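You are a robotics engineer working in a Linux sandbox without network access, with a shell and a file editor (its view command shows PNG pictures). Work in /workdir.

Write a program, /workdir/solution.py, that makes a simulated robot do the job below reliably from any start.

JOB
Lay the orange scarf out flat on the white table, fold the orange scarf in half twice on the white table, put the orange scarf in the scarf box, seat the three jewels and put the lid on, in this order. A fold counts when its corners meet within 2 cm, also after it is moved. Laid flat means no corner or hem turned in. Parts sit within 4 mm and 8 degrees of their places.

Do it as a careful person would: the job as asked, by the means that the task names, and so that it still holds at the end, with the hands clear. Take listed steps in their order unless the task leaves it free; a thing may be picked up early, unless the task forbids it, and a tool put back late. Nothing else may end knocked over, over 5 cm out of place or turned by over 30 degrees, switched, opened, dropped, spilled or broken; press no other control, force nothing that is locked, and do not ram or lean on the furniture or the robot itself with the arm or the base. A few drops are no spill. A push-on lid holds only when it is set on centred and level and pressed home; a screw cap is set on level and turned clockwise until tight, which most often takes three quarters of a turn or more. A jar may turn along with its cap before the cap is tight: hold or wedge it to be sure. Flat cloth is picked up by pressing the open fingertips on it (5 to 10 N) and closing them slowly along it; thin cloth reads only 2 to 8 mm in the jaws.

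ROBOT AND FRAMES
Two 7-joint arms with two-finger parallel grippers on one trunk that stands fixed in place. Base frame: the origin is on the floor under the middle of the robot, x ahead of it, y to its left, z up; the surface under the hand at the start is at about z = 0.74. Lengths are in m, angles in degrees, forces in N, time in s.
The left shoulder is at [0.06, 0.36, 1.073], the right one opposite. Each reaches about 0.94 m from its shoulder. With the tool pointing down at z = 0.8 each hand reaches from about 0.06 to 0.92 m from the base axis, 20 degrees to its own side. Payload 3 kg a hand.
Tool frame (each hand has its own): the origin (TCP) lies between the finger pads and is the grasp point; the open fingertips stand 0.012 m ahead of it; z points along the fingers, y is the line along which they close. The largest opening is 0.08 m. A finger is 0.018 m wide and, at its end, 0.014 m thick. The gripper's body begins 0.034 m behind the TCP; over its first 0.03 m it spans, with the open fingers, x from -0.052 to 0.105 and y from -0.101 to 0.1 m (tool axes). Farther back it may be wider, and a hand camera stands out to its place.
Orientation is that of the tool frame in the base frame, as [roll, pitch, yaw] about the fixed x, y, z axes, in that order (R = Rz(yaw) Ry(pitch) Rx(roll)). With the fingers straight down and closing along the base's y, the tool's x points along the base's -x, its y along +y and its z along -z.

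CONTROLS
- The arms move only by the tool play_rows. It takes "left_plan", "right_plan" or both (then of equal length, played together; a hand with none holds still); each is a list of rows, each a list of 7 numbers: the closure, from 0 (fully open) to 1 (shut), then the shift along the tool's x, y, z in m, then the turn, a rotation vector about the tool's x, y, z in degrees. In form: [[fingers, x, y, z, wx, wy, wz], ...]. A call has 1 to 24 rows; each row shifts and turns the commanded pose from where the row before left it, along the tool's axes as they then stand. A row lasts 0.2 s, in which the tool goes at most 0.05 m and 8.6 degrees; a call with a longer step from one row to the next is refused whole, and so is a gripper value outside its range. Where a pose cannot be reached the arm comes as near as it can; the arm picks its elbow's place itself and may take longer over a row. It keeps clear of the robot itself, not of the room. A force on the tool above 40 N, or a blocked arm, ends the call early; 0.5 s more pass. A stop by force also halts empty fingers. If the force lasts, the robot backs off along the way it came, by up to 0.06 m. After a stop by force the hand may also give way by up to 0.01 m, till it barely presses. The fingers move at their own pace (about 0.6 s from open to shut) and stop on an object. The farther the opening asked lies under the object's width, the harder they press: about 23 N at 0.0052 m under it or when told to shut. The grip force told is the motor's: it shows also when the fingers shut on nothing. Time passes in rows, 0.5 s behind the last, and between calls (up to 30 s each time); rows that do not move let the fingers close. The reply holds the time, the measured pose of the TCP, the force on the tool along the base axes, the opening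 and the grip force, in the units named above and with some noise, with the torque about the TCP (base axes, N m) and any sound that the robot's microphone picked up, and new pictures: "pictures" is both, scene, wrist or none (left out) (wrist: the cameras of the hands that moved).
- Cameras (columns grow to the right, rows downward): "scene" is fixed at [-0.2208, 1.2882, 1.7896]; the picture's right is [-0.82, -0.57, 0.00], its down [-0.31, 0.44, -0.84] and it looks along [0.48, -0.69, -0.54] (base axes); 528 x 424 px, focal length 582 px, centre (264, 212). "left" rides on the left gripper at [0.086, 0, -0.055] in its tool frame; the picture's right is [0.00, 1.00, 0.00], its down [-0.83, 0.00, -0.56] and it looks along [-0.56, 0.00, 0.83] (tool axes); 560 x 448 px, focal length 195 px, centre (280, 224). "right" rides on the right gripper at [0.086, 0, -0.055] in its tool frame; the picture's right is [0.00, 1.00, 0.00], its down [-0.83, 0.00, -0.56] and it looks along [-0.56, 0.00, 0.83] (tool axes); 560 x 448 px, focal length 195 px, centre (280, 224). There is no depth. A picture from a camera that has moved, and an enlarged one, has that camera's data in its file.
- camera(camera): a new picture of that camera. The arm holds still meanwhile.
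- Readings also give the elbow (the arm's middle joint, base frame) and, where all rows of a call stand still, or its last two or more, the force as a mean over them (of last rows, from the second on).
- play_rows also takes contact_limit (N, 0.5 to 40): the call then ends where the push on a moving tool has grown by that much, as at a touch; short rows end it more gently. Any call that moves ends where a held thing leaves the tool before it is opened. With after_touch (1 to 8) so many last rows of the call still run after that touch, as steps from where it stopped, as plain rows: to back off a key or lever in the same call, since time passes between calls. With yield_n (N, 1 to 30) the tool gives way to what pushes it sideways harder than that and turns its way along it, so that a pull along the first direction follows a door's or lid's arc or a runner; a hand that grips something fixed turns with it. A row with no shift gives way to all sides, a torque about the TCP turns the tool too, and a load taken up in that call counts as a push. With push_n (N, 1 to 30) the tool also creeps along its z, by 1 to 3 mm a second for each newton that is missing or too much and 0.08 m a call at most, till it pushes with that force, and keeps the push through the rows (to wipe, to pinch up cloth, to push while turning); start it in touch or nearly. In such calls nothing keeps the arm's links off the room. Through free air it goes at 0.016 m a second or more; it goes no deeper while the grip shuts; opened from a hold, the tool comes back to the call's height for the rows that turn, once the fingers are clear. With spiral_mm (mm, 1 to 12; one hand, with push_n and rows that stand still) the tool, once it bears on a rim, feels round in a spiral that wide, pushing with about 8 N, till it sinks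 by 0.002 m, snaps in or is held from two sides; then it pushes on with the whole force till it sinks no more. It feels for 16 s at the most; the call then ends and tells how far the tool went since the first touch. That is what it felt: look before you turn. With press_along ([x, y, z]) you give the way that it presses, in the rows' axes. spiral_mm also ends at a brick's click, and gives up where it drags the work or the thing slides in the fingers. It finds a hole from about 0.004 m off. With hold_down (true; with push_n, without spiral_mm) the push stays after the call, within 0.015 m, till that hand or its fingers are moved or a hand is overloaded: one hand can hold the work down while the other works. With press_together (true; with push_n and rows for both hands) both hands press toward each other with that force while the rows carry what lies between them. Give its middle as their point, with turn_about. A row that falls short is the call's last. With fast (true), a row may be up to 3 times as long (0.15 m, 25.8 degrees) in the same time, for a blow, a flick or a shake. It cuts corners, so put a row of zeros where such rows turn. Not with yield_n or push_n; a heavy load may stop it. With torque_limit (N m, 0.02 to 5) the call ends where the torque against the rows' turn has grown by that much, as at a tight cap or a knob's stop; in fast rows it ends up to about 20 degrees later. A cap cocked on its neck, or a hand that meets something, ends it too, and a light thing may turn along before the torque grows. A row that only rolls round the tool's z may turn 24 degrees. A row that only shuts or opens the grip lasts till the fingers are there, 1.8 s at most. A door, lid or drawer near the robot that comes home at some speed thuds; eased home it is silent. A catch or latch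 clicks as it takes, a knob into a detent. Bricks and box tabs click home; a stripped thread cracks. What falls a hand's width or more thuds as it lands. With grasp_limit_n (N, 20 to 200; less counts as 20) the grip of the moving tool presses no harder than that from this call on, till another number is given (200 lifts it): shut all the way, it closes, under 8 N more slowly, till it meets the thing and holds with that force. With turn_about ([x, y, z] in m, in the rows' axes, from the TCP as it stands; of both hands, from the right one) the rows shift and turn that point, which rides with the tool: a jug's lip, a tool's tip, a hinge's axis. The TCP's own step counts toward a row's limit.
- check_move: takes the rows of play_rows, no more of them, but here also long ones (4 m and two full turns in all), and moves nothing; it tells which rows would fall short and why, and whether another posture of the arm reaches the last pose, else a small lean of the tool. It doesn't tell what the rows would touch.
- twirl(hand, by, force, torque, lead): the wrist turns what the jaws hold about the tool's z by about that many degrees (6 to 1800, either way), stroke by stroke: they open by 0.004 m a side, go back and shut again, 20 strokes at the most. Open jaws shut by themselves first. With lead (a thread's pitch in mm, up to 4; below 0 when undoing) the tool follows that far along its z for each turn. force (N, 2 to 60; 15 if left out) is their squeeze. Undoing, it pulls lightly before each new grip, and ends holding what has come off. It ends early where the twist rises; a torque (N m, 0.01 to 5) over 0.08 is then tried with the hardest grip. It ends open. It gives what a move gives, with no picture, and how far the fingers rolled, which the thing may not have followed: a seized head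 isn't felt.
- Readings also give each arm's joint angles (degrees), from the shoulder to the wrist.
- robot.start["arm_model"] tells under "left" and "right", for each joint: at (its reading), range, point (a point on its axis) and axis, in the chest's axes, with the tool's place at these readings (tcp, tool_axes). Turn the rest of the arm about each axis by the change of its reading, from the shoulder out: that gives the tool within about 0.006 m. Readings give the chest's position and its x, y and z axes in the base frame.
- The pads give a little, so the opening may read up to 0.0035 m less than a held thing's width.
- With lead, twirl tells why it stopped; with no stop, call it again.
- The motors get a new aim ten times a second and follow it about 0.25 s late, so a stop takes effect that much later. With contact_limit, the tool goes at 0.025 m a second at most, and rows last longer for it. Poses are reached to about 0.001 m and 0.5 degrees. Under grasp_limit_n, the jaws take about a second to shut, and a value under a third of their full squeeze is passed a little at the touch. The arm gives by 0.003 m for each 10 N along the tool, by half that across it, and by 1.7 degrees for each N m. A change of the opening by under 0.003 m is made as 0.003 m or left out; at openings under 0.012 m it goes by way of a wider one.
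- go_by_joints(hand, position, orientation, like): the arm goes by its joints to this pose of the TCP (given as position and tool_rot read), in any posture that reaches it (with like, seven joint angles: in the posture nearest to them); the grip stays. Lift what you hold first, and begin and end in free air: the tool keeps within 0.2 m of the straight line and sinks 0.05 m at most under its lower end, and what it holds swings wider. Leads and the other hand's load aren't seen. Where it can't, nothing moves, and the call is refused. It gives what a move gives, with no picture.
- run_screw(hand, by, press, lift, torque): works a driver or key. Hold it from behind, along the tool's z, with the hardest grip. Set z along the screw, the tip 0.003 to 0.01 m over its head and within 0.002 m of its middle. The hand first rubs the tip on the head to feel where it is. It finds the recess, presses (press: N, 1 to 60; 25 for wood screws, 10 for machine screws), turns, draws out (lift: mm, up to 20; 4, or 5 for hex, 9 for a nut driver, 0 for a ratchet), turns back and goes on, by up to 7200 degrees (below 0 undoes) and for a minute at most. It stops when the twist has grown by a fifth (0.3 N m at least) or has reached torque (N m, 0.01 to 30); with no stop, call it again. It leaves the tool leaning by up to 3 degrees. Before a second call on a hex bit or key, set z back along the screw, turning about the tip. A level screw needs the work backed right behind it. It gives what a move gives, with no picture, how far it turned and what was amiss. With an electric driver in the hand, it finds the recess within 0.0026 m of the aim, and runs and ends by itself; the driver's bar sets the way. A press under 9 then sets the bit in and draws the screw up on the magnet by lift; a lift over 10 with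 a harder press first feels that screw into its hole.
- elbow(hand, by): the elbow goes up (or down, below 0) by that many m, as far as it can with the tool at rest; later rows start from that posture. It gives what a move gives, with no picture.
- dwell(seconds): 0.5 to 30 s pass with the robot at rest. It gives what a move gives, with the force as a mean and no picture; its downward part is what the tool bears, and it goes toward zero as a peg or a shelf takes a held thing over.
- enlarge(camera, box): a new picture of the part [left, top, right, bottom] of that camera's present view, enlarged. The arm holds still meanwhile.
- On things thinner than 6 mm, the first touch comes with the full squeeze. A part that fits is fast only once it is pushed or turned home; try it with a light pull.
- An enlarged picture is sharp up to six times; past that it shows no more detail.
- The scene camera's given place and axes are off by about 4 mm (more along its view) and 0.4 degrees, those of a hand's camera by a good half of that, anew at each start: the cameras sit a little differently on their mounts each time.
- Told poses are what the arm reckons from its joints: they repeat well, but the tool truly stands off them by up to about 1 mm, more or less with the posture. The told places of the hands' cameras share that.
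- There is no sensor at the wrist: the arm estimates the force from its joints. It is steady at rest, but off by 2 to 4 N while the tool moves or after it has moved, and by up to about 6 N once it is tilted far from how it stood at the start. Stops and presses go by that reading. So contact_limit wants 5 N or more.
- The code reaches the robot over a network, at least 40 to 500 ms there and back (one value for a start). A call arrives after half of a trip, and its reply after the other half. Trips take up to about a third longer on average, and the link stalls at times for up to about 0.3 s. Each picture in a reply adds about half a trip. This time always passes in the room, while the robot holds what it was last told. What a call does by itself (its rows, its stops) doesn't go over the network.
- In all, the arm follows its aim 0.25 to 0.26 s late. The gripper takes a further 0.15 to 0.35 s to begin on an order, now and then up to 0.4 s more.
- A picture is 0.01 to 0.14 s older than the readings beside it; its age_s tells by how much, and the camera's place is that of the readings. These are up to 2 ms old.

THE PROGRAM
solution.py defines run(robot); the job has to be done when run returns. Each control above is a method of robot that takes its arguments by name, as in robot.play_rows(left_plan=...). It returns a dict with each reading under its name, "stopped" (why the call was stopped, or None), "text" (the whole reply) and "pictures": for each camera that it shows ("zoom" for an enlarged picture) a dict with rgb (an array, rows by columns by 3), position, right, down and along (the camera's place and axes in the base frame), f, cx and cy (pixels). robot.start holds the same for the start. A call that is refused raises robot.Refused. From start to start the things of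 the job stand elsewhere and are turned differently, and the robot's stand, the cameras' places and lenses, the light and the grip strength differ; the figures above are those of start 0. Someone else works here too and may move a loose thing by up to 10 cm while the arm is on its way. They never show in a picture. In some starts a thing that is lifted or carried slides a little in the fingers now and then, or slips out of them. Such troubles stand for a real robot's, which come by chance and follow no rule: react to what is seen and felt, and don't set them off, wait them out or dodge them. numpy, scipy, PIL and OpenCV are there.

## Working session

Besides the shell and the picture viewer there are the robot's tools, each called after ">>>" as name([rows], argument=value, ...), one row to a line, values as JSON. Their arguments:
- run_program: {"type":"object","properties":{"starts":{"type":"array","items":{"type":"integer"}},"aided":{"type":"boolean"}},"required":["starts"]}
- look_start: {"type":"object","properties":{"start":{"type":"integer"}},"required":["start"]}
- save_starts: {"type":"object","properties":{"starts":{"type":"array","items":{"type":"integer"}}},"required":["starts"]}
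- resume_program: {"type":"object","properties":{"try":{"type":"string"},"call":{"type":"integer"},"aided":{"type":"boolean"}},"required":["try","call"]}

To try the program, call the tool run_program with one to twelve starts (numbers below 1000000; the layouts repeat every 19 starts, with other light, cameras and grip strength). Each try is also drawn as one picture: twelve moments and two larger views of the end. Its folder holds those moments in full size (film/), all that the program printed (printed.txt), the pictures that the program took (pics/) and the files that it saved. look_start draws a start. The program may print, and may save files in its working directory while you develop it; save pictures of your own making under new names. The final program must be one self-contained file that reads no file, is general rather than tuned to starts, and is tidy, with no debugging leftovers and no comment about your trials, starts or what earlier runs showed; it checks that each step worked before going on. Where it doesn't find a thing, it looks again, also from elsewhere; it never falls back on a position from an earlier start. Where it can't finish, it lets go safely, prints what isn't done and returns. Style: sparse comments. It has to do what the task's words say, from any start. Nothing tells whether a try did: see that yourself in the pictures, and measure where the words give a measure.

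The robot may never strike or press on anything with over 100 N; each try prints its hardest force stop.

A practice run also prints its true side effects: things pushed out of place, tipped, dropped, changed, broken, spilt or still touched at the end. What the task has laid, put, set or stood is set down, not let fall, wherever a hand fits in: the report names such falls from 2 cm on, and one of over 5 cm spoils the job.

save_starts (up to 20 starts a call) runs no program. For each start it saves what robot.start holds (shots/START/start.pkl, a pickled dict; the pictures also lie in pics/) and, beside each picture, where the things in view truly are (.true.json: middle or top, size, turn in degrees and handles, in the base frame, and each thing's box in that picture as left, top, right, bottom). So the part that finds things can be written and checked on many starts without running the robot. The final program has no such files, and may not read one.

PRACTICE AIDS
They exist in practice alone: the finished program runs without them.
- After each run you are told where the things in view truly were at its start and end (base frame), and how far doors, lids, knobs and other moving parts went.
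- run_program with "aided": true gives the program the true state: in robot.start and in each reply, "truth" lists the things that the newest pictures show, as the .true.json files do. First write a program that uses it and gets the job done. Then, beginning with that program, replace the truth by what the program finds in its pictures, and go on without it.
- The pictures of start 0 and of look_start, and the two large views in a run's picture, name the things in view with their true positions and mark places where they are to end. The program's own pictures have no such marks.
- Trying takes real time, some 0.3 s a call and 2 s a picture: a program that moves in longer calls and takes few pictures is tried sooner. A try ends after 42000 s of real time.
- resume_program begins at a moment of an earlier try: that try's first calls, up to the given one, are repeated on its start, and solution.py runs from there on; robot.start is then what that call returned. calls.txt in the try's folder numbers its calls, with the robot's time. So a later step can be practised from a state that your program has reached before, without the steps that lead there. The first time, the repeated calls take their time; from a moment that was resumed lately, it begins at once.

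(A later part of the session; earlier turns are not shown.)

```bash
cd /workdir && cat src/b_rig.py src/c_table.py
```

```text
# ---------------------------------------------------------------- arms

class Rig:
    """Moves the hands and takes pictures.

    A pose is x, y, z, yaw, lean, roll and the gap of the jaws. With the three angles at zero the
    fingers point down and the camera is on the robot's side; lean tips the hand over its camera.
    """

    KEYS = ('x', 'y', 'z', 'yaw', 'lean', 'roll', 'gap')

    def __init__(self, robot):
        self.robot = robot
        self.pose, self.axes, self.width, self.joints, self.white = {}, {}, {}, {}, {}
        self.mount = {hand: np.zeros(6) for hand in HANDS}
        self.read(robot.start)
        if not self.pose: self.read(robot.dwell(seconds=0.5))  #D
        self.gap = dict(self.width)
        self.gap = {h: 0 if w < 0.01 else w for h, w in self.width.items()}  #D

    def read(self, reply):
        D.reply(reply)  #D
        for hand in HANDS:
            if hand + '_position' not in reply: continue  #D
            position = np.array(reply[hand + '_position'], float)
            turn = Rotation.from_euler('xyz', reply[hand + '_tool_rot'], degrees=True)
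            yaw, roll, pitch = turn.as_euler('ZXY', degrees=True)
            before = self.pose[hand][3] if hand in self.pose else easy_yaw(hand, position)
            self.pose[hand] = np.array([*position, nearest(yaw, before), 180 - pitch % 360, roll])
            self.axes[hand] = turn.as_matrix()
            self.width[hand], self.joints[hand] = reply[hand + '_grip_width'], reply[hand + '_joint angles']
        return reply

    def plan(self, legs):
        hands = [hand for hand in HANDS if any(hand in leg for leg in legs)]
        now = {hand: np.append(self.pose[hand], self.gap[hand]) for hand in hands}
        axes = dict(self.axes)
        rows, poses = {hand: [] for hand in hands}, {hand: [] for hand in hands}
        for leg in legs:
            change, count = {}, leg.get('rows', 1)
            for hand in hands:
                goal = now[hand].copy()
                for key, value in leg.get(hand, {}).items():
                    goal[slice(2) if key == 'xy' else self.KEYS.index(key)] = value
                change[hand] = move = goal - now[hand]
                count = max(count, np.linalg.norm(move[:3]) / leg.get('step', 0.048),
                            np.hypot(abs(move[3]) + abs(move[5]), move[4]) / 8.3)
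            count = int(np.ceil(count - 1e-6))
            for hand in hands:
                for _ in range(count):
                    now[hand] = now[hand] + change[hand] / count
                    turned = tool_axes(now[hand])
                    shift = axes[hand].T @ change[hand][:3] / count
                    turn = Rotation.from_matrix(axes[hand].T @ turned).as_rotvec(degrees=True)
                    rows[hand].append([float(v) for v in (np.clip(1 - now[hand][6] / OPEN, 0, 1), *shift, *turn)])
                    poses[hand].append(now[hand])
                    axes[hand] = turned
        return rows, poses

    def send(self, rows, goals, **options):
        try:
            reply = self.robot.play_rows(**{f'{hand}_plan': plan for hand, plan in rows.items()}, **options)
        except self.robot.Refused as refusal:
            raise Trouble(f'a move was refused ({refusal})') from refusal
        for hand, goal in goals.items():
            self.pose[hand][3] = (self.pose[hand][3] + goal[3]) / 2  # the yaw is counted on through a half turn
            self.gap[hand] = round(max(goal[6], 0.0), 5)
        return self.read(reply)['stopped']

    def off_by(self, goals):
        errors = np.abs([self.pose[hand] - goal[:6] for hand, goal in goals.items()])
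        return max(errors[:, :3].max(), errors[:, 3:].max() / 400)

    def play(self, *legs, **options):
        """Plays legs of the form {hand: {key: value}, 'step': m a row, 'rows': at least so many}.

        With options a stop is an outcome and is returned; without, a stop or a missed pose is a Trouble.
        """
        rows, poses = self.plan(legs)
        total = len(next(iter(rows.values())))
        for first in range(0, total, 24):
            last = min(first + 24, total) - 1
            goals = {hand: poses[hand][last] for hand in rows}
            stopped = self.send({hand: plan[first:last + 1] for hand, plan in rows.items()}, goals, **options)
            if not stopped and 'push_n' not in options and 0.008 < self.off_by(goals) < 0.04:
                rest, _ = self.plan([{hand: dict(zip(self.KEYS, goal)) for hand, goal in goals.items()}])
                stopped = self.send(rest, goals, **options)
            if stopped and options:
                return stopped
            if stopped:
                raise Trouble(stopped)
            if 'push_n' not in options and self.off_by(goals) > 0.012:
                raise Trouble('a hand did not reach its pose')
        return None

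    def go(self, hand, **target):
        self.play({hand: target})

    def rise(self, hand, z):
        if self.pose[hand][2] < z - 0.005:
            self.go(hand, z=z)

    def travel(self, hand, xy, z, yaw, gap=OPEN):
        """Takes a hand over the things on the table to a pose."""
        legs = [{hand: dict(z=0.87)}] if self.pose[hand][2] < 0.86 else []
        self.play(*legs, {hand: dict(within_reach(hand, xy, z, yaw), gap=gap)})
        self.untwist(hand)

    def untwist(self, hand):
        """Brings the elbow back to the top if it has swung far round, while the hand is high in the air."""
        pose, joints = self.pose[hand], self.joints[hand]
        swing = -SIDE[hand] * heading(pose[:2] - shoulder(hand))
        if abs(joints[0] - swing) < 70 or pose[2] < 0.97:
            return
        like = [swing, 0, 0, joints[3], 0, 55, swing + SIDE[hand] * float(pose[3])]
        turn = Rotation.from_matrix(self.axes[hand]).as_euler('xyz', degrees=True)
        try:
            self.read(self.robot.go_by_joints(hand=hand, position=pose[:3].tolist(), orientation=turn.tolist(), like=like))
        except self.robot.Refused as refusal:
            print(f'The {hand} arm keeps its posture: {refusal}')
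        D.log('untwist', hand, joints[:3], self.joints[hand][:3])  #D

    def park(self, *hands):
        goal = {hand: dict(xy=(0.36, 0.6 * SIDE[hand]), z=1.05, yaw=0, lean=0, roll=0, gap=OPEN) for hand in hands
                if span(self.pose[hand], (0.36, 0.6 * SIDE[hand])) > 0.02}
        low = {hand: dict(z=0.9) for hand in goal if self.pose[hand][2] < 0.87}
        if goal:
            self.play(*([low] if low else []), goal)
        for hand in hands:
            self.untwist(hand)

    def look(self, hand, box=WIDE, around=None, radius=0.0):
        """An enlarged picture of a part of the hand camera's view, or of a ball round a point."""
        if around is not None:
            local = self.axes[hand].T @ (around - self.pose[hand][:3]) - (CAMERA_OFFSET, 0, -0.055)
            right, down, along = local[1], local @ (-0.83, 0, -0.56), local @ (-0.56, 0, 0.83)
            half = np.clip(230 * radius / along, 40, 224) * np.array([1.25, 1.0])
            middle = np.clip(np.array([280, 224]) + 195 * np.array([right, down]) / along, half, (560, 448) - half)
            box = (*(middle - half), *(middle + half))
        picture = self.robot.enlarge(camera=hand, box=[int(v) for v in box])
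        D.picture(picture, hand, self)  #D
        picture = picture['pictures']['zoom']
        if hand not in self.white:
            self.white[hand] = table_white(picture)
        return View(picture, self.white[hand], self.mount[hand])


# ---------------------------------------------------------------- the table and the rigid things

class Bench:
    """Keeps track of what is on the table, and moves the jewels and the lid."""

    WORK_SIZE = np.array([0.46, 0.43])

    def __init__(self, rig):
        self.rig = rig
        self.table = self.edge = self.box = self.lid = self.work = None
        self.jewels, self.held, self.seated, self.closed = {}, {}, [], False
        self.cloth = np.zeros((0, 2))
        self.surveys = 0

    def survey(self, hands=HANDS):
        """Looks over the table with the free hands, each time from other places."""
        rig = self.rig
        for _ in range(3):
            x, y, z = ((0.54, 0.4, 1.18), (0.5, 0.33, 1.25), (0.58, 0.47, 1.2))[self.surveys % 3]
            self.surveys += 1
            rig.play({hand: dict(z=max(rig.pose[hand][2], 0.9)) for hand in hands},
                     {hand: dict(xy=(x, y * SIDE[hand]), z=z, yaw=0, lean=0, roll=0, gap=OPEN) for hand in hands})
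            views = [rig.look(hand) for hand in hands]
            if self.table is None:
                self.edge = 0.42 + np.mean([table_border(view, Frame((0.42, 0.8 * view.origin[1])), 0.25, 0.2) for view in views])
                end = -0.6 + table_border(views[1], Frame((self.edge + 0.25, -0.6), 90), 0.25, 0.36)
                self.table = Frame(np.array([self.edge, end]) + 0.009 + np.array(TABLE_SIZE) / 2)
            rig.play({hands[0]: dict(y=0.0), **{hand: dict(xy=(0.36, -0.6), z=1.05) for hand in hands[1:]}})
            views.insert(0, rig.look(hands[0]))
            found = {}
            for view in views:
                found.update({name: (frame, view) for name, frame in find_cuboids(view, self.table).items()})
            if 'box' in found and self.box:
                self.box = Frame(found['box'][0].xy, nearest(found['box'][0].yaw, self.box.yaw, 180))
            elif 'box' in found:
                self.box = turned_to_insert(*found['box'][::-1])
            if 'lid' in found:
                self.lid = found['lid'][0]
            if all(name in found or hand not in hands for name, hand in (('box', 'left'), ('lid', 'right'))):
                break
        if self.box is None or self.lid is None:
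            raise Trouble('the box or the lid was not found')
        self.note_small_things(views)
        D.log('survey', self.edge, self.table.xy, 'box', self.box.xy, self.box.yaw, D.true('box'), 'lid', self.lid.xy, self.lid.yaw, D.true('lid'), {n: p.round(3).tolist() for n, p in self.jewels.items()})  #D

    def in_sight(self, view, grid):
        """Which places of the table are not hidden by the box or the lid."""
        pixels = view.pixel(raised(grid, TABLE + 0.016))
        return np.all([frame.distance(view.on_level(pixels, z), size) > 0.004
                       for frame, size, top in ((self.box, BOX_SIZE, BOX_TOP), (self.lid, LID_SIZE, LID_TOP))
                       for z in (TABLE, top)], 0)

    def note_small_things(self, views):
        step = 0.0015
        grid = self.table.grid(TABLE_SIZE, step)
        sightings, cloth = [], np.zeros(grid.shape[:2], bool)
        for view in views:
            for name, points in find_jewels(view, grid, step, allowed=self.in_sight(view, grid)).items():
                sightings.append((-abs(points[:, 1].mean() - view.origin[1]), name, points.mean(0)))
            cloth |= cloth_mask(view.sample(raised(grid, TABLE + 0.005)), step)
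        self.jewels = {name: xy for name, xy in self.jewels.items()
                       if self.level(xy) > TABLE or min(abs(xy[1] - view.origin[1]) for view in views) > 0.3}
        self.jewels.update({name: xy for _, name, xy in sorted(sightings, key=lambda s: s[0]) if name not in self.seated})
        self.cloth = grid[::4, ::4][cloth[::4, ::4]]

    def level(self, xy):
        """The height of what a jewel would lie on at a place."""
        if self.box.distance(xy, BOX_SIZE) < 0:
            return INSERT_TOP if self.box.local(xy)[1] > 0.078 else TABLE + 0.014
        return LID_TOP if self.lid.distance(xy, LID_SIZE) < 0 else TABLE

    def room(self, points, but=None, within=(0, 0)):
        """The distance from points to the nearest thing; to the rim of the box or the lid if within lies inside it."""
        gaps = [frame.distance(points, size) * np.sign(frame.distance(within, size))
                for name, frame, size in (('box', self.box, BOX_SIZE), ('lid', self.lid, LID_SIZE)) if name != but]
        gaps += [span(points, xy) - WIDTH[name] * 0.6 for name, xy in self.jewels.items() if name != but]
        if len(self.cloth) and but != 'scarf' and self.box.distance(within, BOX_SIZE) > 0:
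            gaps.append(cKDTree(self.cloth).query(points)[0])
        return np.min(gaps, 0)

    def finger_room(self, xy, yaw, gap, but):
        across = np.array([-0.016, 0, 0, 0.016]) + gap / 2 * np.array([-1, -1, 1, 1])
        return self.room(Frame(xy, yaw).at(np.array([[-0.01], [0.01]]), across), but, xy).min()

    def choose_work_area(self):
        """The strip of the table on which the scarf is handled: beside the box, as central as may be."""
        depth, width = self.WORK_SIZE
        outline = self.box.border(BOX_SIZE)
        box_limit = outline[outline[:, 0] < self.edge + depth, 1].min(initial=1) - width / 2
        lid_limit = self.lid.border(LID_SIZE)[:, 1].max() + width / 2
        self.work = Frame((self.edge + depth / 2, min(box_limit - 0.002, np.clip(lid_limit + 0.002, 0.0, 0.07))))
        D.log('work', self.work.xy)  #D

    def in_the_way(self):
        names = [name for name, xy in self.jewels.items() if self.work.distance(xy, self.WORK_SIZE) < 0.025]
        return ['lid'] * bool(self.work.distance(self.lid.border(LID_SIZE), self.WORK_SIZE).min() < -0.008) + names

    def free_spot(self, name, wish, hands, keep_out=False):
        """The free place nearest the wished one, within the reach of these hands; None if there is none."""
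        spots = self.table.grid(TABLE_SIZE, 0.015).reshape(-1, 2)
        spots = spots[np.all([reaches(hand, spots, -0.04) for hand in hands], 0)]
        if name == 'lid':
            shapes = [(yaw, Frame((0, 0), yaw).grid(LID_SIZE + 0.02, 0.025).reshape(-1, 2)) for yaw in (self.lid.yaw, 0, 90)]
        else:
            shapes = [(0, np.array([radius * toward(yaw) for yaw in range(0, 360, 30) for radius in (0.02, 0.05)]))]
        options = []
        for yaw, shape in shapes:
            points = spots[:, None] + shape
            fits = (self.table.distance(points, TABLE_SIZE) < -0.003) & (self.room(points, name) > 0.018)
            if keep_out:
                fits &= self.work.distance(points, self.WORK_SIZE) > 0.005
            options += [Frame(xy, yaw) for xy in spots[fits.all(1)]]
        return min(options, key=lambda frame: span(frame.xy, wish), default=None)

    def grip_yaw(self, hand, name, xy, turn=None):
        """The yaw that leaves the fingers the most room round a jewel, and that room."""
        easy = easy_yaw(hand, xy) + 30 * SIDE[hand]
        yaws = easy + np.arange(-90, 90, 15) if turn is None else nearest(turn, easy, 90) + np.array([-90, 0, 90]) * SIDE[hand]
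        leeway = 135 if reaches(hand, xy) else 46
        options = [(yaw, self.finger_room(xy, yaw, WIDTH[name] + 0.016, name)) for yaw in yaws
                   if abs(yaw - heading(xy - shoulder(hand)) + 0.3 * (leeway - 46) * SIDE[hand]) < leeway]
        return max(options, key=lambda option: min(option[1], 0.015) - 2e-5 * abs(option[0] - easy))

    def close_look(self, hand, name, xy):
        """A jewel's middle and turn, seen from straight above."""
        floor, yaw = self.level(xy), self.grip_yaw(hand, name, xy)[0]
        if not reaches(hand, xy + CAMERA_OFFSET * toward(yaw)):
            yaw = easy_yaw(hand, xy) - 60 * SIDE[hand]
        self.rig.travel(hand, xy + CAMERA_OFFSET * toward(yaw), floor + 0.125, yaw, WIDTH[name] + 0.016)
        view = self.rig.look(hand, around=raised(xy, floor), radius=0.05)
        grid = Frame(xy).grid((0.1, 0.1), 0.0004)
        points = find_jewels(view, grid, 0.0004, floor, floor > TABLE or self.in_sight(view, grid)).get(name)
        D.log('close', name, None if points is None else points.mean(0), None if points is None else rectangle(points, 0)[0].yaw, D.true(name))  #D
        if points is None:
            raise Trouble(f'the {name} is not where it was')
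        return Frame(points.mean(0), rectangle(points, 0)[0].yaw)

    def make_way(self, hand):
        if self.rig.gap[OTHER[hand]] > 0.001:
            self.rig.park(OTHER[hand])

    def take_jewel(self, hand, name, lean=0):
        self.make_way(hand)
        for _ in range(3):
            guess = self.jewels[name]
            jewel = self.close_look(hand, name, guess)
            self.jewels[name] = jewel.xy
            if span(jewel.xy, guess) < 0.015:
                break
        yaw = self.grip_yaw(hand, name, jewel.xy, jewel.yaw if name == 'square brooch' else None)[0]
        floor = self.level(jewel.xy)
        height = TIP + (DEPTH[name] if floor == TABLE else 0.003)
        self.rig.play({hand: dict(within_reach(hand, jewel.xy, floor + height, yaw, lean), z=floor + 0.11)},
                      {hand: dict(z=floor + height + 0.03)})
        self.grip(hand, name, jewel.xy, floor, height)

    def grip(self, hand, name, xy, floor, height):
        """Grips a thing with the tool's middle at this height over what it lies on, and lifts it."""
        rig = self.rig
        if rig.play({hand: dict(xy=xy, z=floor + height), 'step': 0.005}, contact_limit=12):
            raise Trouble(f'the fingers met something above the {name}')
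        rig.play({hand: dict(gap=0)}, {'rows': 1})
        D.log('grip', name, rig.width[hand], rig.pose[hand], D.true(name))  #D
        if not -0.006 < rig.width[hand] - WIDTH[name] < 0.003:
            raise Trouble(f'the {name} was missed')
        self.jewels.pop(name, None)
        self.held[hand] = (name, height)
        rig.play({hand: dict(z=floor + height + 0.012), 'step': 0.006}, {hand: dict(z=floor + height + CARRY), 'step': 0.03})

    def has(self, hand):
        return hand in self.held and self.rig.width[hand] > WIDTH[self.held[hand][0]] / 2

    def carry(self, hand, xy, yaw):
        self.rig.play({hand: dict(xy=xy, yaw=yaw), 'step': 0.04})
        if not self.has(hand):
            raise Trouble('something slipped from the fingers')

    def lower(self, hand, xy, yaw, first, last):
        """Lowers what a hand holds, from the first height on slowly, till it touches; tells whether it did."""
        self.rig.play({hand: dict(xy=xy, yaw=yaw, z=first), 'step': 0.02}, {'rows': 1})
        touched = self.rig.play({hand: dict(xy=xy, yaw=yaw, z=last), 'step': 0.002}, contact_limit=6)
        if not self.has(hand):
            raise Trouble('something slipped from the fingers')
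        return bool(touched)

    def release(self, hand):
        name, _ = self.held.pop(hand)
        z = self.rig.pose[hand][2]
        self.rig.play({hand: dict(gap=WIDTH[name] + 0.008)}, {'rows': 2}, {hand: dict(z=z + 0.03), 'step': 0.015})

    def set_down(self, hand, spot):
        name, height = self.held[hand]
        if spot is None:
            raise Trouble(f'there is no free place for the {name}')
        yaw = nearest(spot.yaw, self.rig.pose[hand][3], 180) if name == 'lid' else self.rig.pose[hand][3]
        yaw = nearest(yaw, easy_yaw(hand, spot.xy), 180)
        self.carry(hand, spot.xy, yaw)
        if not self.lower(hand, spot.xy, yaw, TABLE + height + 0.015, TABLE + height - 0.007):
            self.rig.rise(hand, TABLE + height + CARRY)
            raise Trouble(f'the {name} did not touch the table')
        if name == 'lid':
            self.lid = spot
        else:
            self.jewels[name] = spot.xy
        self.release(hand)
        D.log('set down', name, spot.xy)  #D

    def measure(self, hand, frame, size, top, yaw, z=1.0):
        """The place of the box or the lid, seen from above it."""
        self.rig.travel(hand, frame.xy, z, yaw)
        view = self.rig.look(hand)
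        frame = fit_cuboid(view, frame, size, top)
        if frame is None:
            raise Trouble('the box or the lid is not where it was')
        return frame, view

    def take_lid(self, hand):
        self.make_way(hand)
        yaw = nearest(self.lid.yaw, easy_yaw(hand, self.lid.xy), 180)
        self.lid, _ = self.measure(hand, self.lid, LID_SIZE, LID_TOP, yaw)
        D.log('lid', self.lid.xy, self.lid.yaw, D.true('lid'))  #D
        height = LID_TOP - TABLE + TIP + 0.005
        self.rig.play({hand: dict(xy=self.lid.xy, yaw=nearest(self.lid.yaw, yaw, 180), lean=0, roll=0,
                                  z=TABLE + height + 0.03, gap=0.045)})
        self.grip(hand, 'lid', self.lid.xy, TABLE, height)

    def take_lid_again(self, hand):
        """Feels for the lid under the hand, wherever it rests, and takes it by its knob."""
        rig, height = self.rig, LID_TOP - TABLE + TIP + 0.005
        rig.go(hand, gap=0.06)
        rig.play({hand: dict(z=LID_TOP + TIP - 0.003), 'step': 0.004}, contact_limit=8)
        self.grip(hand, 'lid', rig.pose[hand][:2], rig.pose[hand][2] + 0.005 - height, height)

    def let_go(self, hand):
        """Sets down the jewel or the lid in a hand, if there is one, and lifts the hand clear."""
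        rig = self.rig
        if hand in self.held and not self.has(hand):
            name, _ = self.held.pop(hand)
            if name != 'lid':
                self.jewels[name] = rig.pose[hand][:2]
            elif self.box.distance(rig.pose[hand], BOX_SIZE) < 0.19:
                self.take_lid_again(hand)
        if hand in self.held:
            name, height = self.held[hand]
            rig.rise(hand, TABLE + height + CARRY)
            self.set_down(hand, self.free_spot(name, rig.pose[hand][:2], [hand]))
        rig.play({hand: dict(gap=min(OPEN, rig.width[hand] + 0.012))}, {'rows': 2}, grasp_limit_n=200)
        rig.rise(hand, 0.9)

    def move(self, hand, name, spot):
        if spot is None:
            raise Trouble(f'there is no free place for the {name}')
        if name == 'lid':
            self.take_lid(hand)
        else:
            self.take_jewel(hand, name)
        self.set_down(hand, spot)

    def clear_with_left(self):
        """Takes the jewels that lie free in the work area to beside the box."""
        for name in self.in_the_way():
            if name != 'lid' and reaches('left', self.jewels[name], 0.04) and self.grip_yaw('left', name, self.jewels[name])[1] > 0.008:
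                spot = self.free_spot(name, (self.edge, self.box.xy[1] + 0.1), ['left'], True)
                if spot:
                    self.move('left', name, spot)

    def next_to_clear(self):
        """The next thing that the right hand can take out of the work area, and where to."""
        for name in self.in_the_way():
            spot = self.free_spot(name, self.lid.xy if name == 'lid' else (self.edge, self.work.xy[1] - 0.3), ['right'], True)
            if spot and (name == 'lid' or reaches('right', self.jewels[name], 0.07)):
                return name, spot
        return None

    def clear_with_right(self):
        """Takes the lid and the other jewels out of the work area while the scarf is held aside."""
        for _ in range(4):
            try:
                self.survey(['right'])
                self.cloth = self.cloth[:0]
                while errand := self.next_to_clear():
                    self.move('right', *errand)
                return self.rig.park('right')
            except Trouble as trouble:
                print(f'Trying again: {trouble}.')
                D.trouble(trouble, self.rig)  #D
                self.let_go('right')
        raise Trouble('the work area could not be cleared')

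    def calibrate(self, hand, frame, size, top):
        """Finds how a hand's camera sits on its mount, from views of the box's or the lid's outline."""
        self.rig.park(OTHER[hand])
        views = []
        for turn, z in ((80, 1.0), (0, 1.12), (-80, 1.0)):
            frame, view = self.measure(hand, frame, size, top, easy_yaw(hand, frame.xy) + turn * SIDE[hand], z)
            views.append((view, rim_pixels(view, frame, size, top, 0.005)))
        doubt = np.array([0.003] * 3 + [0.006] * 3 + [0.0005] * 2)

        def errors(v):
            parts = [v[:8] / doubt * 0.0005]
            for view, rim in views:
                view.set_mount(v[:6])
                parts.append(rim_errors(view, rim, Frame(v[8:10], v[10]), size + v[6:8]))
            return np.concatenate(parts)

        fit = least_squares(errors, [0] * 8 + [*frame.xy, frame.yaw], loss='soft_l1', f_scale=0.0005,
                            x_scale=[*doubt, 0.003, 0.003, 0.5])
        D.log('calib', hand, (fit.x * 1000).round(1), np.median(np.abs(fit.fun)) * 1000, D.true('box' if top == BOX_TOP else 'lid'))  #D
        if np.median(np.abs(fit.fun)) > 0.0008:
            raise Trouble('the box or the lid moved while it was measured')
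        self.rig.mount[hand] = fit.x[:6]
        return Frame(fit.x[8:10], fit.x[10])

    def prepare(self):
        self.survey()
        if self.work is None:
            self.lid = self.calibrate('right', self.lid, LID_SIZE, LID_TOP)
            self.box = self.calibrate('left', self.box, BOX_SIZE, BOX_TOP)
            self.choose_work_area()

    def bring_to_left(self, name):
        """Sees to it that a thing lies on the bare table where the left hand gets at it."""
        if name != 'lid' and name not in self.jewels:
            raise Trouble(f'the {name} was not found')
        xy = self.lid.xy if name == 'lid' else self.jewels[name]
        if not reaches('left', xy, -0.02) and xy[1] < 0:
            self.move('right', name, self.free_spot(name, (self.edge + 0.15, 0.0), HANDS))
        elif name != 'lid' and (self.level(xy) > TABLE or not reaches('left', xy)):
            self.move('left', name, self.free_spot(name, (self.edge, xy[1]), ['left']))
        self.rig.park('right')

    def insert(self, name, xy, yaw, rim):
        """Puts what the left hand holds into its place, feeling for it if it stays on the rim."""
        rig = self.rig
        on_rim = rim + self.held['left'][1]
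        self.carry('left', xy, yaw)
        self.lower('left', xy, yaw, on_rim + 0.006, on_rim - DEPTH[name] - 0.003)
        rig.look('left', around=raised(xy, rim), radius=0.05 if name != 'lid' else 0.3); D.log('insert', name, xy, rig.pose['left'], on_rim - rig.pose['left'][2], D.true(name), D.true('box'))  #D
        if on_rim - rig.pose['left'][2] < DEPTH[name] - 0.003:
            rig.play({'left': {}, 'rows': 3}, push_n=8, spiral_mm=3.5)
            rig.look('left', around=raised(xy, rim), radius=0.05 if name != 'lid' else 0.3); D.log('spiral', name, rig.pose['left'], on_rim - rig.pose['left'][2], D.true(name), D.true('box'))  #D
        if on_rim - rig.pose['left'][2] < 0.003 or not self.has('left'):
            raise Trouble(f'the {name} did not go into its place')
        self.release('left')

    def press_home(self, name, rim, force):
        """Presses with shut fingers on what is under the left hand; tells by its height whether it is home."""
        rig = self.rig
        home = rim - DEPTH[name] + HEIGHT[name] + TIP
        rig.play({'left': dict(z=home + DEPTH[name] + 0.01)}, {'left': dict(gap=0.002)}, {'left': dict(z=home + DEPTH[name] + 0.002)})
        rig.play({'left': {}, 'rows': 14}, push_n=force)
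        error = rig.pose['left'][2] - home
        rig.play({'left': dict(z=home + DEPTH[name] + 0.015), 'step': 0.015})
        rig.look('left', around=raised(rig.pose['left'][:2], rim), radius=0.05 if name != 'lid' else 0.3); D.log('pressed', name, error, D.true(name), D.true('box'))  #D
        return -0.005 < error < 0.0025

    def seat(self, name):
        self.bring_to_left(name)
        yaw = nearest(self.box.yaw + 90, easy_yaw('left', self.box.xy), 180)
        self.box, _ = self.measure('left', self.box, BOX_SIZE, BOX_TOP, yaw, 0.98)
        pocket, yaw, lean = self.box.at(*POCKETS[name]), nearest(self.box.yaw + 90, yaw, 180), 0
        if not reaches('left', pocket):
            away = heading(pocket - shoulder('left'))
            yaw, lean = nearest(yaw, away, 90) if name == 'square brooch' else away, 8
        D.log('box', self.box.xy, self.box.yaw, D.true('box'))  #D
        self.take_jewel('left', name, lean)
        self.insert(name, pocket, yaw, INSERT_TOP)
        self.jewels[name] = self.rig.pose['left'][:2]
        if not self.press_home(name, INSERT_TOP, 6):
            raise Trouble(f'the {name} is not seated')
        del self.jewels[name]
        self.seated.append(name)

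    def close_box(self):
        self.bring_to_left('lid')
        yaw = nearest(self.box.yaw, easy_yaw('left', self.box.xy), 180)
        self.box, _ = self.measure('left', self.box, BOX_SIZE, BOX_TOP, yaw)
        self.take_lid('left')
        self.insert('lid', self.box.xy, nearest(self.box.yaw, yaw, 180), BOX_TOP)
        if not self.press_home('lid', BOX_TOP, 18):
            self.take_lid_again('left')
            raise Trouble('the lid is not home')
        self.closed = True
```

>>> run_program(starts=[38,39,40,41,42,44,45,46,49,51,52,55], aided=true)

```text
start 38: the program ran to its end; ended at 637 s after 305 calls; force stops 0; side effects: none; picture: runs/026_start38/film.png
truly, at the start (base frame, m): orange scarf middle [0.652, 0.003, 0.756], its own corners [[0.654, 0.109, 0.741], [0.726, 0.046, 0.741], [0.629, -0.033, 0.773], [0.673, 0.074, 0.767]], 25% lying open; white table top [0.685, 0.04, 0.74], turned 0.0 degrees; scarf box inside top [0.602, 0.358, 0.744], turned -65.0 degrees; scarf box middle [0.614, 0.333, 0.763], turned -155.0 degrees; scarf box lid middle [0.762, -0.361, 0.761], turned 109.0 degrees; scarf ring middle [0.499, -0.017, 0.752], turned -67.0 degrees; round brooch middle [0.484, -0.106, 0.749], turned -86.0 degrees; square brooch middle [0.507, -0.329, 0.749], turned 110.0 degrees
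truly, at the end (base frame, m): orange scarf middle [0.6, 0.355, 0.76], its own corners [[0.524, 0.42, 0.783], [0.53, 0.412, 0.75], [0.504, 0.389, 0.748], [0.517, 0.363, 0.762]], 17% lying open; white table top [0.685, 0.04, 0.74], turned 0.0 degrees; scarf box inside top [0.605, 0.362, 0.744], turned -66.0 degrees; scarf box middle [0.616, 0.336, 0.763], turned -156.0 degrees; scarf box lid middle [0.616, 0.337, 0.789], turned 24.0 degrees; scarf ring middle [0.723, 0.266, 0.768], turned -131.0 degrees; round brooch middle [0.661, 0.238, 0.77], turned -158.0 degrees

start 39: the program ran to its end; ended at 865 s after 350 calls; force stops 1, the hardest at 40 N; side effects: gift scarf is still touched; picture: runs/026_start39/film.png
truly, at the start (base frame, m): orange scarf middle [0.543, 0.06, 0.764], its own corners [[0.542, 0.173, 0.741], [0.622, 0.086, 0.741], [0.506, 0.031, 0.765], [0.564, 0.115, 0.782]], 19% lying open; white table top [0.635, 0.09, 0.74], turned 0.0 degrees; scarf box inside top [0.688, 0.38, 0.744], turned -8.0 degrees; scarf box middle [0.716, 0.376, 0.763], turned -98.0 degrees; scarf box lid middle [0.68, -0.291, 0.761], turned -72.0 degrees; scarf ring middle [0.416, 0.143, 0.752], turned 15.0 degrees; round brooch middle [0.462, -0.359, 0.749], turned -123.0 degrees; square brooch middle [0.429, 0.007, 0.749], turned 51.0 degrees
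truly, at the end (base frame, m): orange scarf middle [0.558, 0.048, 0.98], its own corners [[0.575, -0.109, 1.114], [0.566, 0.172, 1.125], [0.523, 0.223, 0.827], [0.581, -0.104, 0.818]], 18% lying open; white table top [0.635, 0.09, 0.74], turned 0.0 degrees; scarf box inside top [0.688, 0.38, 0.744], turned -8.0 degrees; scarf box middle [0.716, 0.376, 0.763], turned -98.0 degrees; scarf box lid middle [0.674, -0.335, 0.761], turned -90.0 degrees; scarf ring middle [0.449, 0.474, 0.752], turned 22.0 degrees; round brooch middle [0.462, -0.359, 0.749], turned -123.0 degrees; square brooch middle [0.448, 0.563, 0.749], turned 51.0 degrees

start 40: the program ran to its end; ended at 882 s after 338 calls; force stops 1, the hardest at 40 N; side effects: none; picture: runs/026_start40/film.png
truly, at the start (base frame, m): orange scarf middle [0.553, 0.088, 0.762], its own corners [[0.536, 0.191, 0.741], [0.618, 0.127, 0.741], [0.529, 0.06, 0.761], [0.563, 0.158, 0.783]], 20% lying open; white table top [0.635, 0.09, 0.74], turned 0.0 degrees; scarf box inside top [0.71, 0.357, 0.744], turned 139.0 degrees; scarf box middle [0.689, 0.376, 0.763], turned 49.0 degrees; scarf box lid middle [0.732, -0.268, 0.761], turned 92.0 degrees; scarf ring middle [0.54, -0.116, 0.752], turned -127.0 degrees; round brooch middle [0.49, -0.31, 0.749], turned -172.0 degrees; square brooch middle [0.463, -0.427, 0.749], turned 36.0 degrees
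truly, at the end (base frame, m): orange scarf middle [0.503, -0.026, 0.746], its own corners [[0.518, 0.16, 0.744], [0.655, 0.118, 0.751], [0.588, -0.223, 0.741], [0.459, -0.134, 0.749]], 58% lying open; white table top [0.635, 0.09, 0.74], turned 0.0 degrees; scarf box inside top [0.71, 0.357, 0.744], turned 139.0 degrees; scarf box middle [0.689, 0.376, 0.763], turned 49.0 degrees; scarf box lid middle [0.722, -0.362, 0.761], turned 91.0 degrees; scarf ring middle [0.45, 0.48, 0.752], turned -127.0 degrees; round brooch middle [0.49, -0.31, 0.749], turned -172.0 degrees; square brooch middle [0.463, -0.427, 0.749], turned 36.0 degrees

start 41: the program ran to its end; ended at 877 s after 319 calls; force stops 1, the hardest at 47 N; side effects: gift scarf is still touched; picture: runs/026_start41/film.png
truly, at the start (base frame, m): orange scarf middle [0.571, 0.078, 0.762], its own corners [[0.575, 0.215, 0.741], [0.647, 0.096, 0.741], [0.532, 0.054, 0.784], [0.6, 0.14, 0.762]], 20% lying open; white table top [0.635, 0.04, 0.74], turned 0.0 degrees; scarf box inside top [0.702, 0.424, 0.744], turned -102.0 degrees; scarf box middle [0.696, 0.397, 0.763], turned 168.0 degrees; scarf box lid middle [0.733, -0.389, 0.761], turned 85.0 degrees; scarf ring middle [0.629, -0.106, 0.752], turned -32.0 degrees; round brooch middle [0.599, -0.174, 0.749], turned -112.0 degrees; square brooch middle [0.44, -0.221, 0.749], turned -44.0 degrees
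truly, at the end (base frame, m): orange scarf middle [0.584, -0.004, 0.746], its own corners [[0.728, -0.157, 0.761], [0.736, 0.143, 0.771], [0.403, 0.168, 0.744], [0.418, -0.169, 0.741]], 93% lying open; white table top [0.635, 0.04, 0.74], turned 0.0 degrees; scarf box inside top [0.702, 0.424, 0.744], turned -102.0 degrees; scarf box middle [0.696, 0.397, 0.763], turned 168.0 degrees; scarf box lid middle [0.733, -0.389, 0.761], turned 85.0 degrees; scarf ring middle [0.445, 0.498, 0.752], turned -32.0 degrees; round brooch middle [0.445, 0.59, 0.749], turned -108.0 degrees; leaflet middle [1.007, 0.04, 0.923], turned -90.0 degrees

start 42: the program ran to its end; ended at 748 s after 274 calls; force stops 0; side effects: gift scarf is still touched; picture: runs/026_start42/film.png
truly, at the start (base frame, m): orange scarf middle [0.623, -0.068, 0.763], its own corners [[0.599, 0.03, 0.741], [0.697, -0.021, 0.741], [0.637, -0.115, 0.763], [0.63, -0.011, 0.787]], 21% lying open; white table top [0.635, -0.06, 0.74], turned 0.0 degrees; scarf box inside top [0.694, 0.276, 0.744], turned 84.0 degrees; scarf box middle [0.697, 0.304, 0.763], turned -6.0 degrees; scarf box lid middle [0.673, -0.494, 0.761], turned -119.0 degrees; round brooch middle [0.414, -0.364, 0.749], turned -45.0 degrees; square brooch middle [0.525, -0.24, 0.749], turned -16.0 degrees; leaflet middle [1.007, -0.06, 0.923], turned -90.0 degrees
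truly, at the end (base frame, m): orange scarf middle [0.562, -0.025, 0.751], its own corners [[0.661, -0.211, 0.753], [0.651, 0.079, 0.776], [0.338, 0.075, 0.715], [0.65, 0.08, 0.773]], 46% lying open; white table top [0.635, -0.06, 0.74], turned 0.0 degrees; scarf box inside top [0.694, 0.276, 0.744], turned 84.0 degrees; scarf box middle [0.697, 0.304, 0.763], turned -6.0 degrees; scarf box lid middle [0.673, -0.494, 0.761], turned -119.0 degrees; scarf ring middle [0.444, -0.455, 0.752], turned -105.0 degrees; round brooch middle [0.414, -0.364, 0.749], turned -45.0 degrees; square brooch middle [0.446, 0.401, 0.749], turned -15.0 degrees; leaflet middle [1.007, -0.06, 0.923], turned -90.0 degrees

start 44: the program ran to its end; ended at 849 s after 337 calls; force stops 4, the hardest at 40 N; side effects: none; picture: runs/026_start44/film.png
truly, at the start (base frame, m): orange scarf middle [0.591, 0.027, 0.761], its own corners [[0.593, 0.132, 0.742], [0.668, 0.067, 0.741], [0.482, -0.017, 0.741], [0.601, 0.079, 0.789]], 21% lying open; scarf box inside top [0.626, 0.367, 0.744], turned 91.0 degrees; scarf box middle [0.626, 0.395, 0.763], turned 1.0 degrees; scarf box lid middle [0.66, -0.38, 0.761], turned -145.0 degrees; scarf ring middle [0.507, 0.072, 0.752], turned -174.0 degrees; round brooch middle [0.579, -0.145, 0.749], turned 126.0 degrees; square brooch middle [0.471, -0.164, 0.749], turned -178.0 degrees
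truly, at the end (base frame, m): orange scarf middle [0.563, 0.009, 0.742], its own corners [[0.439, -0.159, 0.741], [0.704, -0.147, 0.741], [0.742, 0.177, 0.746], [0.442, 0.185, 0.741]], 88% lying open; white table top [0.635, 0.04, 0.74], turned 0.0 degrees; scarf box inside top [0.626, 0.367, 0.744], turned 91.0 degrees; scarf box middle [0.626, 0.395, 0.763], turned 1.0 degrees; scarf box lid middle [0.66, -0.38, 0.761], turned -145.0 degrees; scarf ring middle [0.445, 0.548, 0.752], turned -174.0 degrees; round brooch middle [0.445, 0.441, 0.749], turned 126.0 degrees; square brooch middle [0.491, 0.621, 0.749], turned 179.0 degrees

start 45: the program ran to its end; ended at 915 s after 369 calls; force stops 0; side effects: gift scarf is still touched; picture: runs/026_start45/film.png
truly, at the start (base frame, m): orange scarf middle [0.616, 0.0, 0.763], its own corners [[0.624, 0.125, 0.741], [0.702, 0.049, 0.741], [0.566, -0.035, 0.75], [0.618, 0.042, 0.793]], 20% lying open; white table top [0.685, 0.04, 0.74], turned 0.0 degrees; scarf box inside top [0.66, 0.328, 0.744], turned 23.0 degrees; scarf box middle [0.686, 0.339, 0.763], turned -67.0 degrees; scarf box lid middle [0.763, -0.255, 0.761], turned 80.0 degrees; scarf ring middle [0.782, 0.023, 0.752], turned -125.0 degrees; round brooch middle [0.515, -0.177, 0.749], turned -75.0 degrees; square brooch middle [0.475, -0.343, 0.749], turned -76.0 degrees
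truly, at the end (base frame, m): orange scarf middle [0.66, -0.039, 0.743], its own corners [[0.744, -0.158, 0.741], [0.786, 0.156, 0.741], [0.483, 0.094, 0.742], [0.572, -0.226, 0.762]], 83% lying open; white table top [0.685, 0.04, 0.74], turned 0.0 degrees; scarf box inside top [0.66, 0.328, 0.744], turned 23.0 degrees; scarf box middle [0.686, 0.339, 0.763], turned -67.0 degrees; scarf box lid middle [0.769, -0.397, 0.761], turned 91.0 degrees; scarf ring middle [0.498, 0.457, 0.752], turned -123.0 degrees; round brooch middle [0.497, 0.546, 0.749], turned -75.0 degrees; square brooch middle [0.475, -0.343, 0.749], turned -76.0 degrees

start 46: the program ran to its end; ended at 863 s after 322 calls; force stops 2, the hardest at 43 N; side effects: gift scarf is still touched; picture: runs/026_start46/film.png
truly, at the start (base frame, m): orange scarf middle [0.64, 0.104, 0.762], its own corners [[0.628, 0.217, 0.741], [0.707, 0.137, 0.741], [0.609, 0.08, 0.776], [0.607, 0.17, 0.79]], 21% lying open; white table top [0.685, 0.14, 0.74], turned 0.0 degrees; scarf box inside top [0.708, 0.476, 0.744], turned -74.0 degrees; scarf box middle [0.716, 0.449, 0.763], turned -164.0 degrees; scarf box lid middle [0.675, -0.205, 0.761], turned -90.0 degrees; scarf ring middle [0.482, -0.028, 0.752], turned -168.0 degrees; round brooch middle [0.582, -0.357, 0.749], turned -178.0 degrees; square brooch middle [0.463, -0.232, 0.749], turned -35.0 degrees
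truly, at the end (base frame, m): orange scarf middle [0.553, 0.189, 1.038], its own corners [[0.584, 0.237, 0.971], [0.579, 0.134, 0.825], [0.506, 0.198, 0.955], [0.537, 0.204, 1.281]], 15% lying open; white table top [0.685, 0.14, 0.74], turned 0.0 degrees; scarf box inside top [0.708, 0.476, 0.744], turned -74.0 degrees; scarf box middle [0.716, 0.449, 0.763], turned -164.0 degrees; scarf box lid middle [0.767, -0.267, 0.761], turned -90.0 degrees; scarf ring middle [0.496, 0.542, 0.752], turned -168.0 degrees; round brooch middle [0.582, -0.357, 0.749], turned -178.0 degrees; square brooch middle [0.463, -0.232, 0.749], turned -35.0 degrees

start 49: the program ran to its end; ended at 606 s after 301 calls; force stops 1, the hardest at 40 N; side effects: gift scarf on the floor; picture: runs/026_start49/film.png
truly, at the start (base frame, m): orange scarf middle [0.616, 0.0, 0.763], its own corners [[0.624, 0.125, 0.741], [0.702, 0.049, 0.741], [0.566, -0.035, 0.75], [0.618, 0.042, 0.793]], 20% lying open; white table top [0.685, 0.04, 0.74], turned 0.0 degrees; scarf box inside top [0.755, 0.299, 0.744], turned 159.0 degrees; scarf box middle [0.729, 0.309, 0.763], turned 69.0 degrees; scarf box lid middle [0.637, -0.392, 0.761], turned 172.0 degrees; scarf ring middle [0.507, -0.147, 0.752], turned -154.0 degrees; round brooch middle [0.461, -0.45, 0.749], turned -79.0 degrees; square brooch middle [0.46, -0.202, 0.749], turned 79.0 degrees
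truly, at the end (base frame, m): orange scarf middle [0.41, -0.299, 0.015], its own corners [[0.38, -0.157, 0.007], [0.419, -0.313, 0.005], [0.378, -0.318, 0.011], [0.317, -0.301, 0.008]], 20% lying open; white table top [0.685, 0.04, 0.74], turned 0.0 degrees; scarf box inside top [0.755, 0.299, 0.744], turned 159.0 degrees; scarf box middle [0.729, 0.309, 0.763], turned 69.0 degrees; scarf box lid middle [0.662, -0.432, 0.761], turned -90.0 degrees; scarf ring middle [0.497, 0.409, 0.752], turned -154.0 degrees; round brooch middle [0.461, -0.45, 0.749], turned -79.0 degrees; square brooch middle [0.494, 0.5, 0.749], turned 79.0 degrees

start 51: the program ran to its end; ended at 946 s after 351 calls; force stops 0; side effects: gift scarf is still touched; picture: runs/026_start51/film.png
truly, at the start (base frame, m): orange scarf middle [0.664, -0.002, 0.761], its own corners [[0.662, 0.105, 0.741], [0.753, 0.035, 0.741], [0.572, -0.147, 0.741], [0.681, 0.059, 0.8]], 21% lying open; white table top [0.685, 0.04, 0.74], turned 0.0 degrees; scarf box inside top [0.714, 0.354, 0.744], turned 110.0 degrees; scarf box middle [0.704, 0.38, 0.763], turned 20.0 degrees; scarf box lid middle [0.723, -0.319, 0.761], turned -142.0 degrees; scarf ring middle [0.47, -0.285, 0.752], turned 46.0 degrees; round brooch middle [0.471, 0.092, 0.749], turned 144.0 degrees; square brooch middle [0.495, -0.361, 0.749], turned -63.0 degrees
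truly, at the end (base frame, m): orange scarf middle [0.655, 0.0, 0.741], its own corners [[0.821, 0.174, 0.741], [0.835, -0.164, 0.741], [0.488, -0.182, 0.746], [0.476, 0.17, 0.741]], 97% lying open; white table top [0.685, 0.04, 0.74], turned 0.0 degrees; scarf box inside top [0.714, 0.354, 0.744], turned 110.0 degrees; scarf box middle [0.704, 0.38, 0.763], turned 20.0 degrees; scarf box lid middle [0.723, -0.371, 0.761], turned -90.0 degrees; scarf ring middle [0.47, -0.285, 0.752], turned 46.0 degrees; round brooch middle [0.492, 0.443, 0.749], turned 142.0 degrees; square brooch middle [0.495, -0.361, 0.749], turned -63.0 degrees

start 52: the program ran to its end; ended at 899 s after 330 calls; force stops 0; side effects: gift scarf is still touched; picture: runs/026_start52/film.png
truly, at the start (base frame, m): orange scarf middle [0.616, 0.0, 0.763], its own corners [[0.624, 0.125, 0.741], [0.702, 0.049, 0.741], [0.566, -0.035, 0.75], [0.618, 0.042, 0.793]], 20% lying open; white table top [0.685, 0.04, 0.74], turned 0.0 degrees; scarf box inside top [0.653, 0.327, 0.744], turned 78.0 degrees; scarf box middle [0.658, 0.355, 0.763], turned -12.0 degrees; scarf box lid middle [0.684, -0.401, 0.761], turned 107.0 degrees; scarf ring middle [0.5, -0.076, 0.752], turned -1.0 degrees; round brooch middle [0.466, -0.394, 0.749], turned 135.0 degrees; square brooch middle [0.558, -0.163, 0.749], turned 65.0 degrees
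truly, at the end (base frame, m): orange scarf middle [0.497, -0.037, 0.746], its own corners [[0.473, 0.199, 0.745], [0.623, -0.048, 0.749], [0.472, -0.239, 0.773], [0.641, -0.001, 0.747]], 41% lying open; white table top [0.685, 0.04, 0.74], turned 0.0 degrees; scarf box inside top [0.653, 0.327, 0.744], turned 78.0 degrees; scarf box middle [0.658, 0.355, 0.763], turned -12.0 degrees; scarf box lid middle [0.684, -0.401, 0.761], turned 107.0 degrees; scarf ring middle [0.497, 0.457, 0.752], turned 0.0 degrees; round brooch middle [0.466, -0.394, 0.749], turned 135.0 degrees; square brooch middle [0.495, 0.547, 0.749], turned -115.0 degrees

start 55: the program ran to its end; ended at 943 s after 344 calls; force stops 0; side effects: gift scarf is still touched; picture: runs/026_start55/film.png
truly, at the start (base frame, m): orange scarf middle [0.565, -0.026, 0.759], its own corners [[0.608, 0.077, 0.741], [0.654, -0.004, 0.741], [0.517, -0.048, 0.771], [0.578, 0.024, 0.774]], 20% lying open; white table top [0.685, -0.06, 0.74], turned 0.0 degrees; scarf box inside top [0.743, 0.292, 0.744], turned -71.0 degrees; scarf box middle [0.752, 0.266, 0.763], turned -161.0 degrees; scarf box lid middle [0.754, -0.402, 0.761], turned 89.0 degrees; scarf ring middle [0.487, -0.216, 0.752], turned 30.0 degrees; round brooch middle [0.511, -0.282, 0.749], turned -122.0 degrees; square brooch middle [0.496, -0.482, 0.749], turned 162.0 degrees
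truly, at the end (base frame, m): orange scarf middle [0.599, -0.124, 0.746], its own corners [[0.493, 0.05, 0.775], [0.766, 0.05, 0.743], [0.759, -0.301, 0.741], [0.479, -0.285, 0.777]], 83% lying open; white table top [0.685, -0.06, 0.74], turned 0.0 degrees; scarf box inside top [0.743, 0.292, 0.744], turned -71.0 degrees; scarf box middle [0.752, 0.266, 0.763], turned -161.0 degrees; scarf box lid middle [0.755, -0.478, 0.761], turned 89.0 degrees; scarf ring middle [0.501, 0.361, 0.752], turned 30.0 degrees; round brooch middle [0.5, -0.388, 0.749], turned -92.0 degrees; square brooch middle [0.496, -0.482, 0.749], turned 162.0 degrees
```

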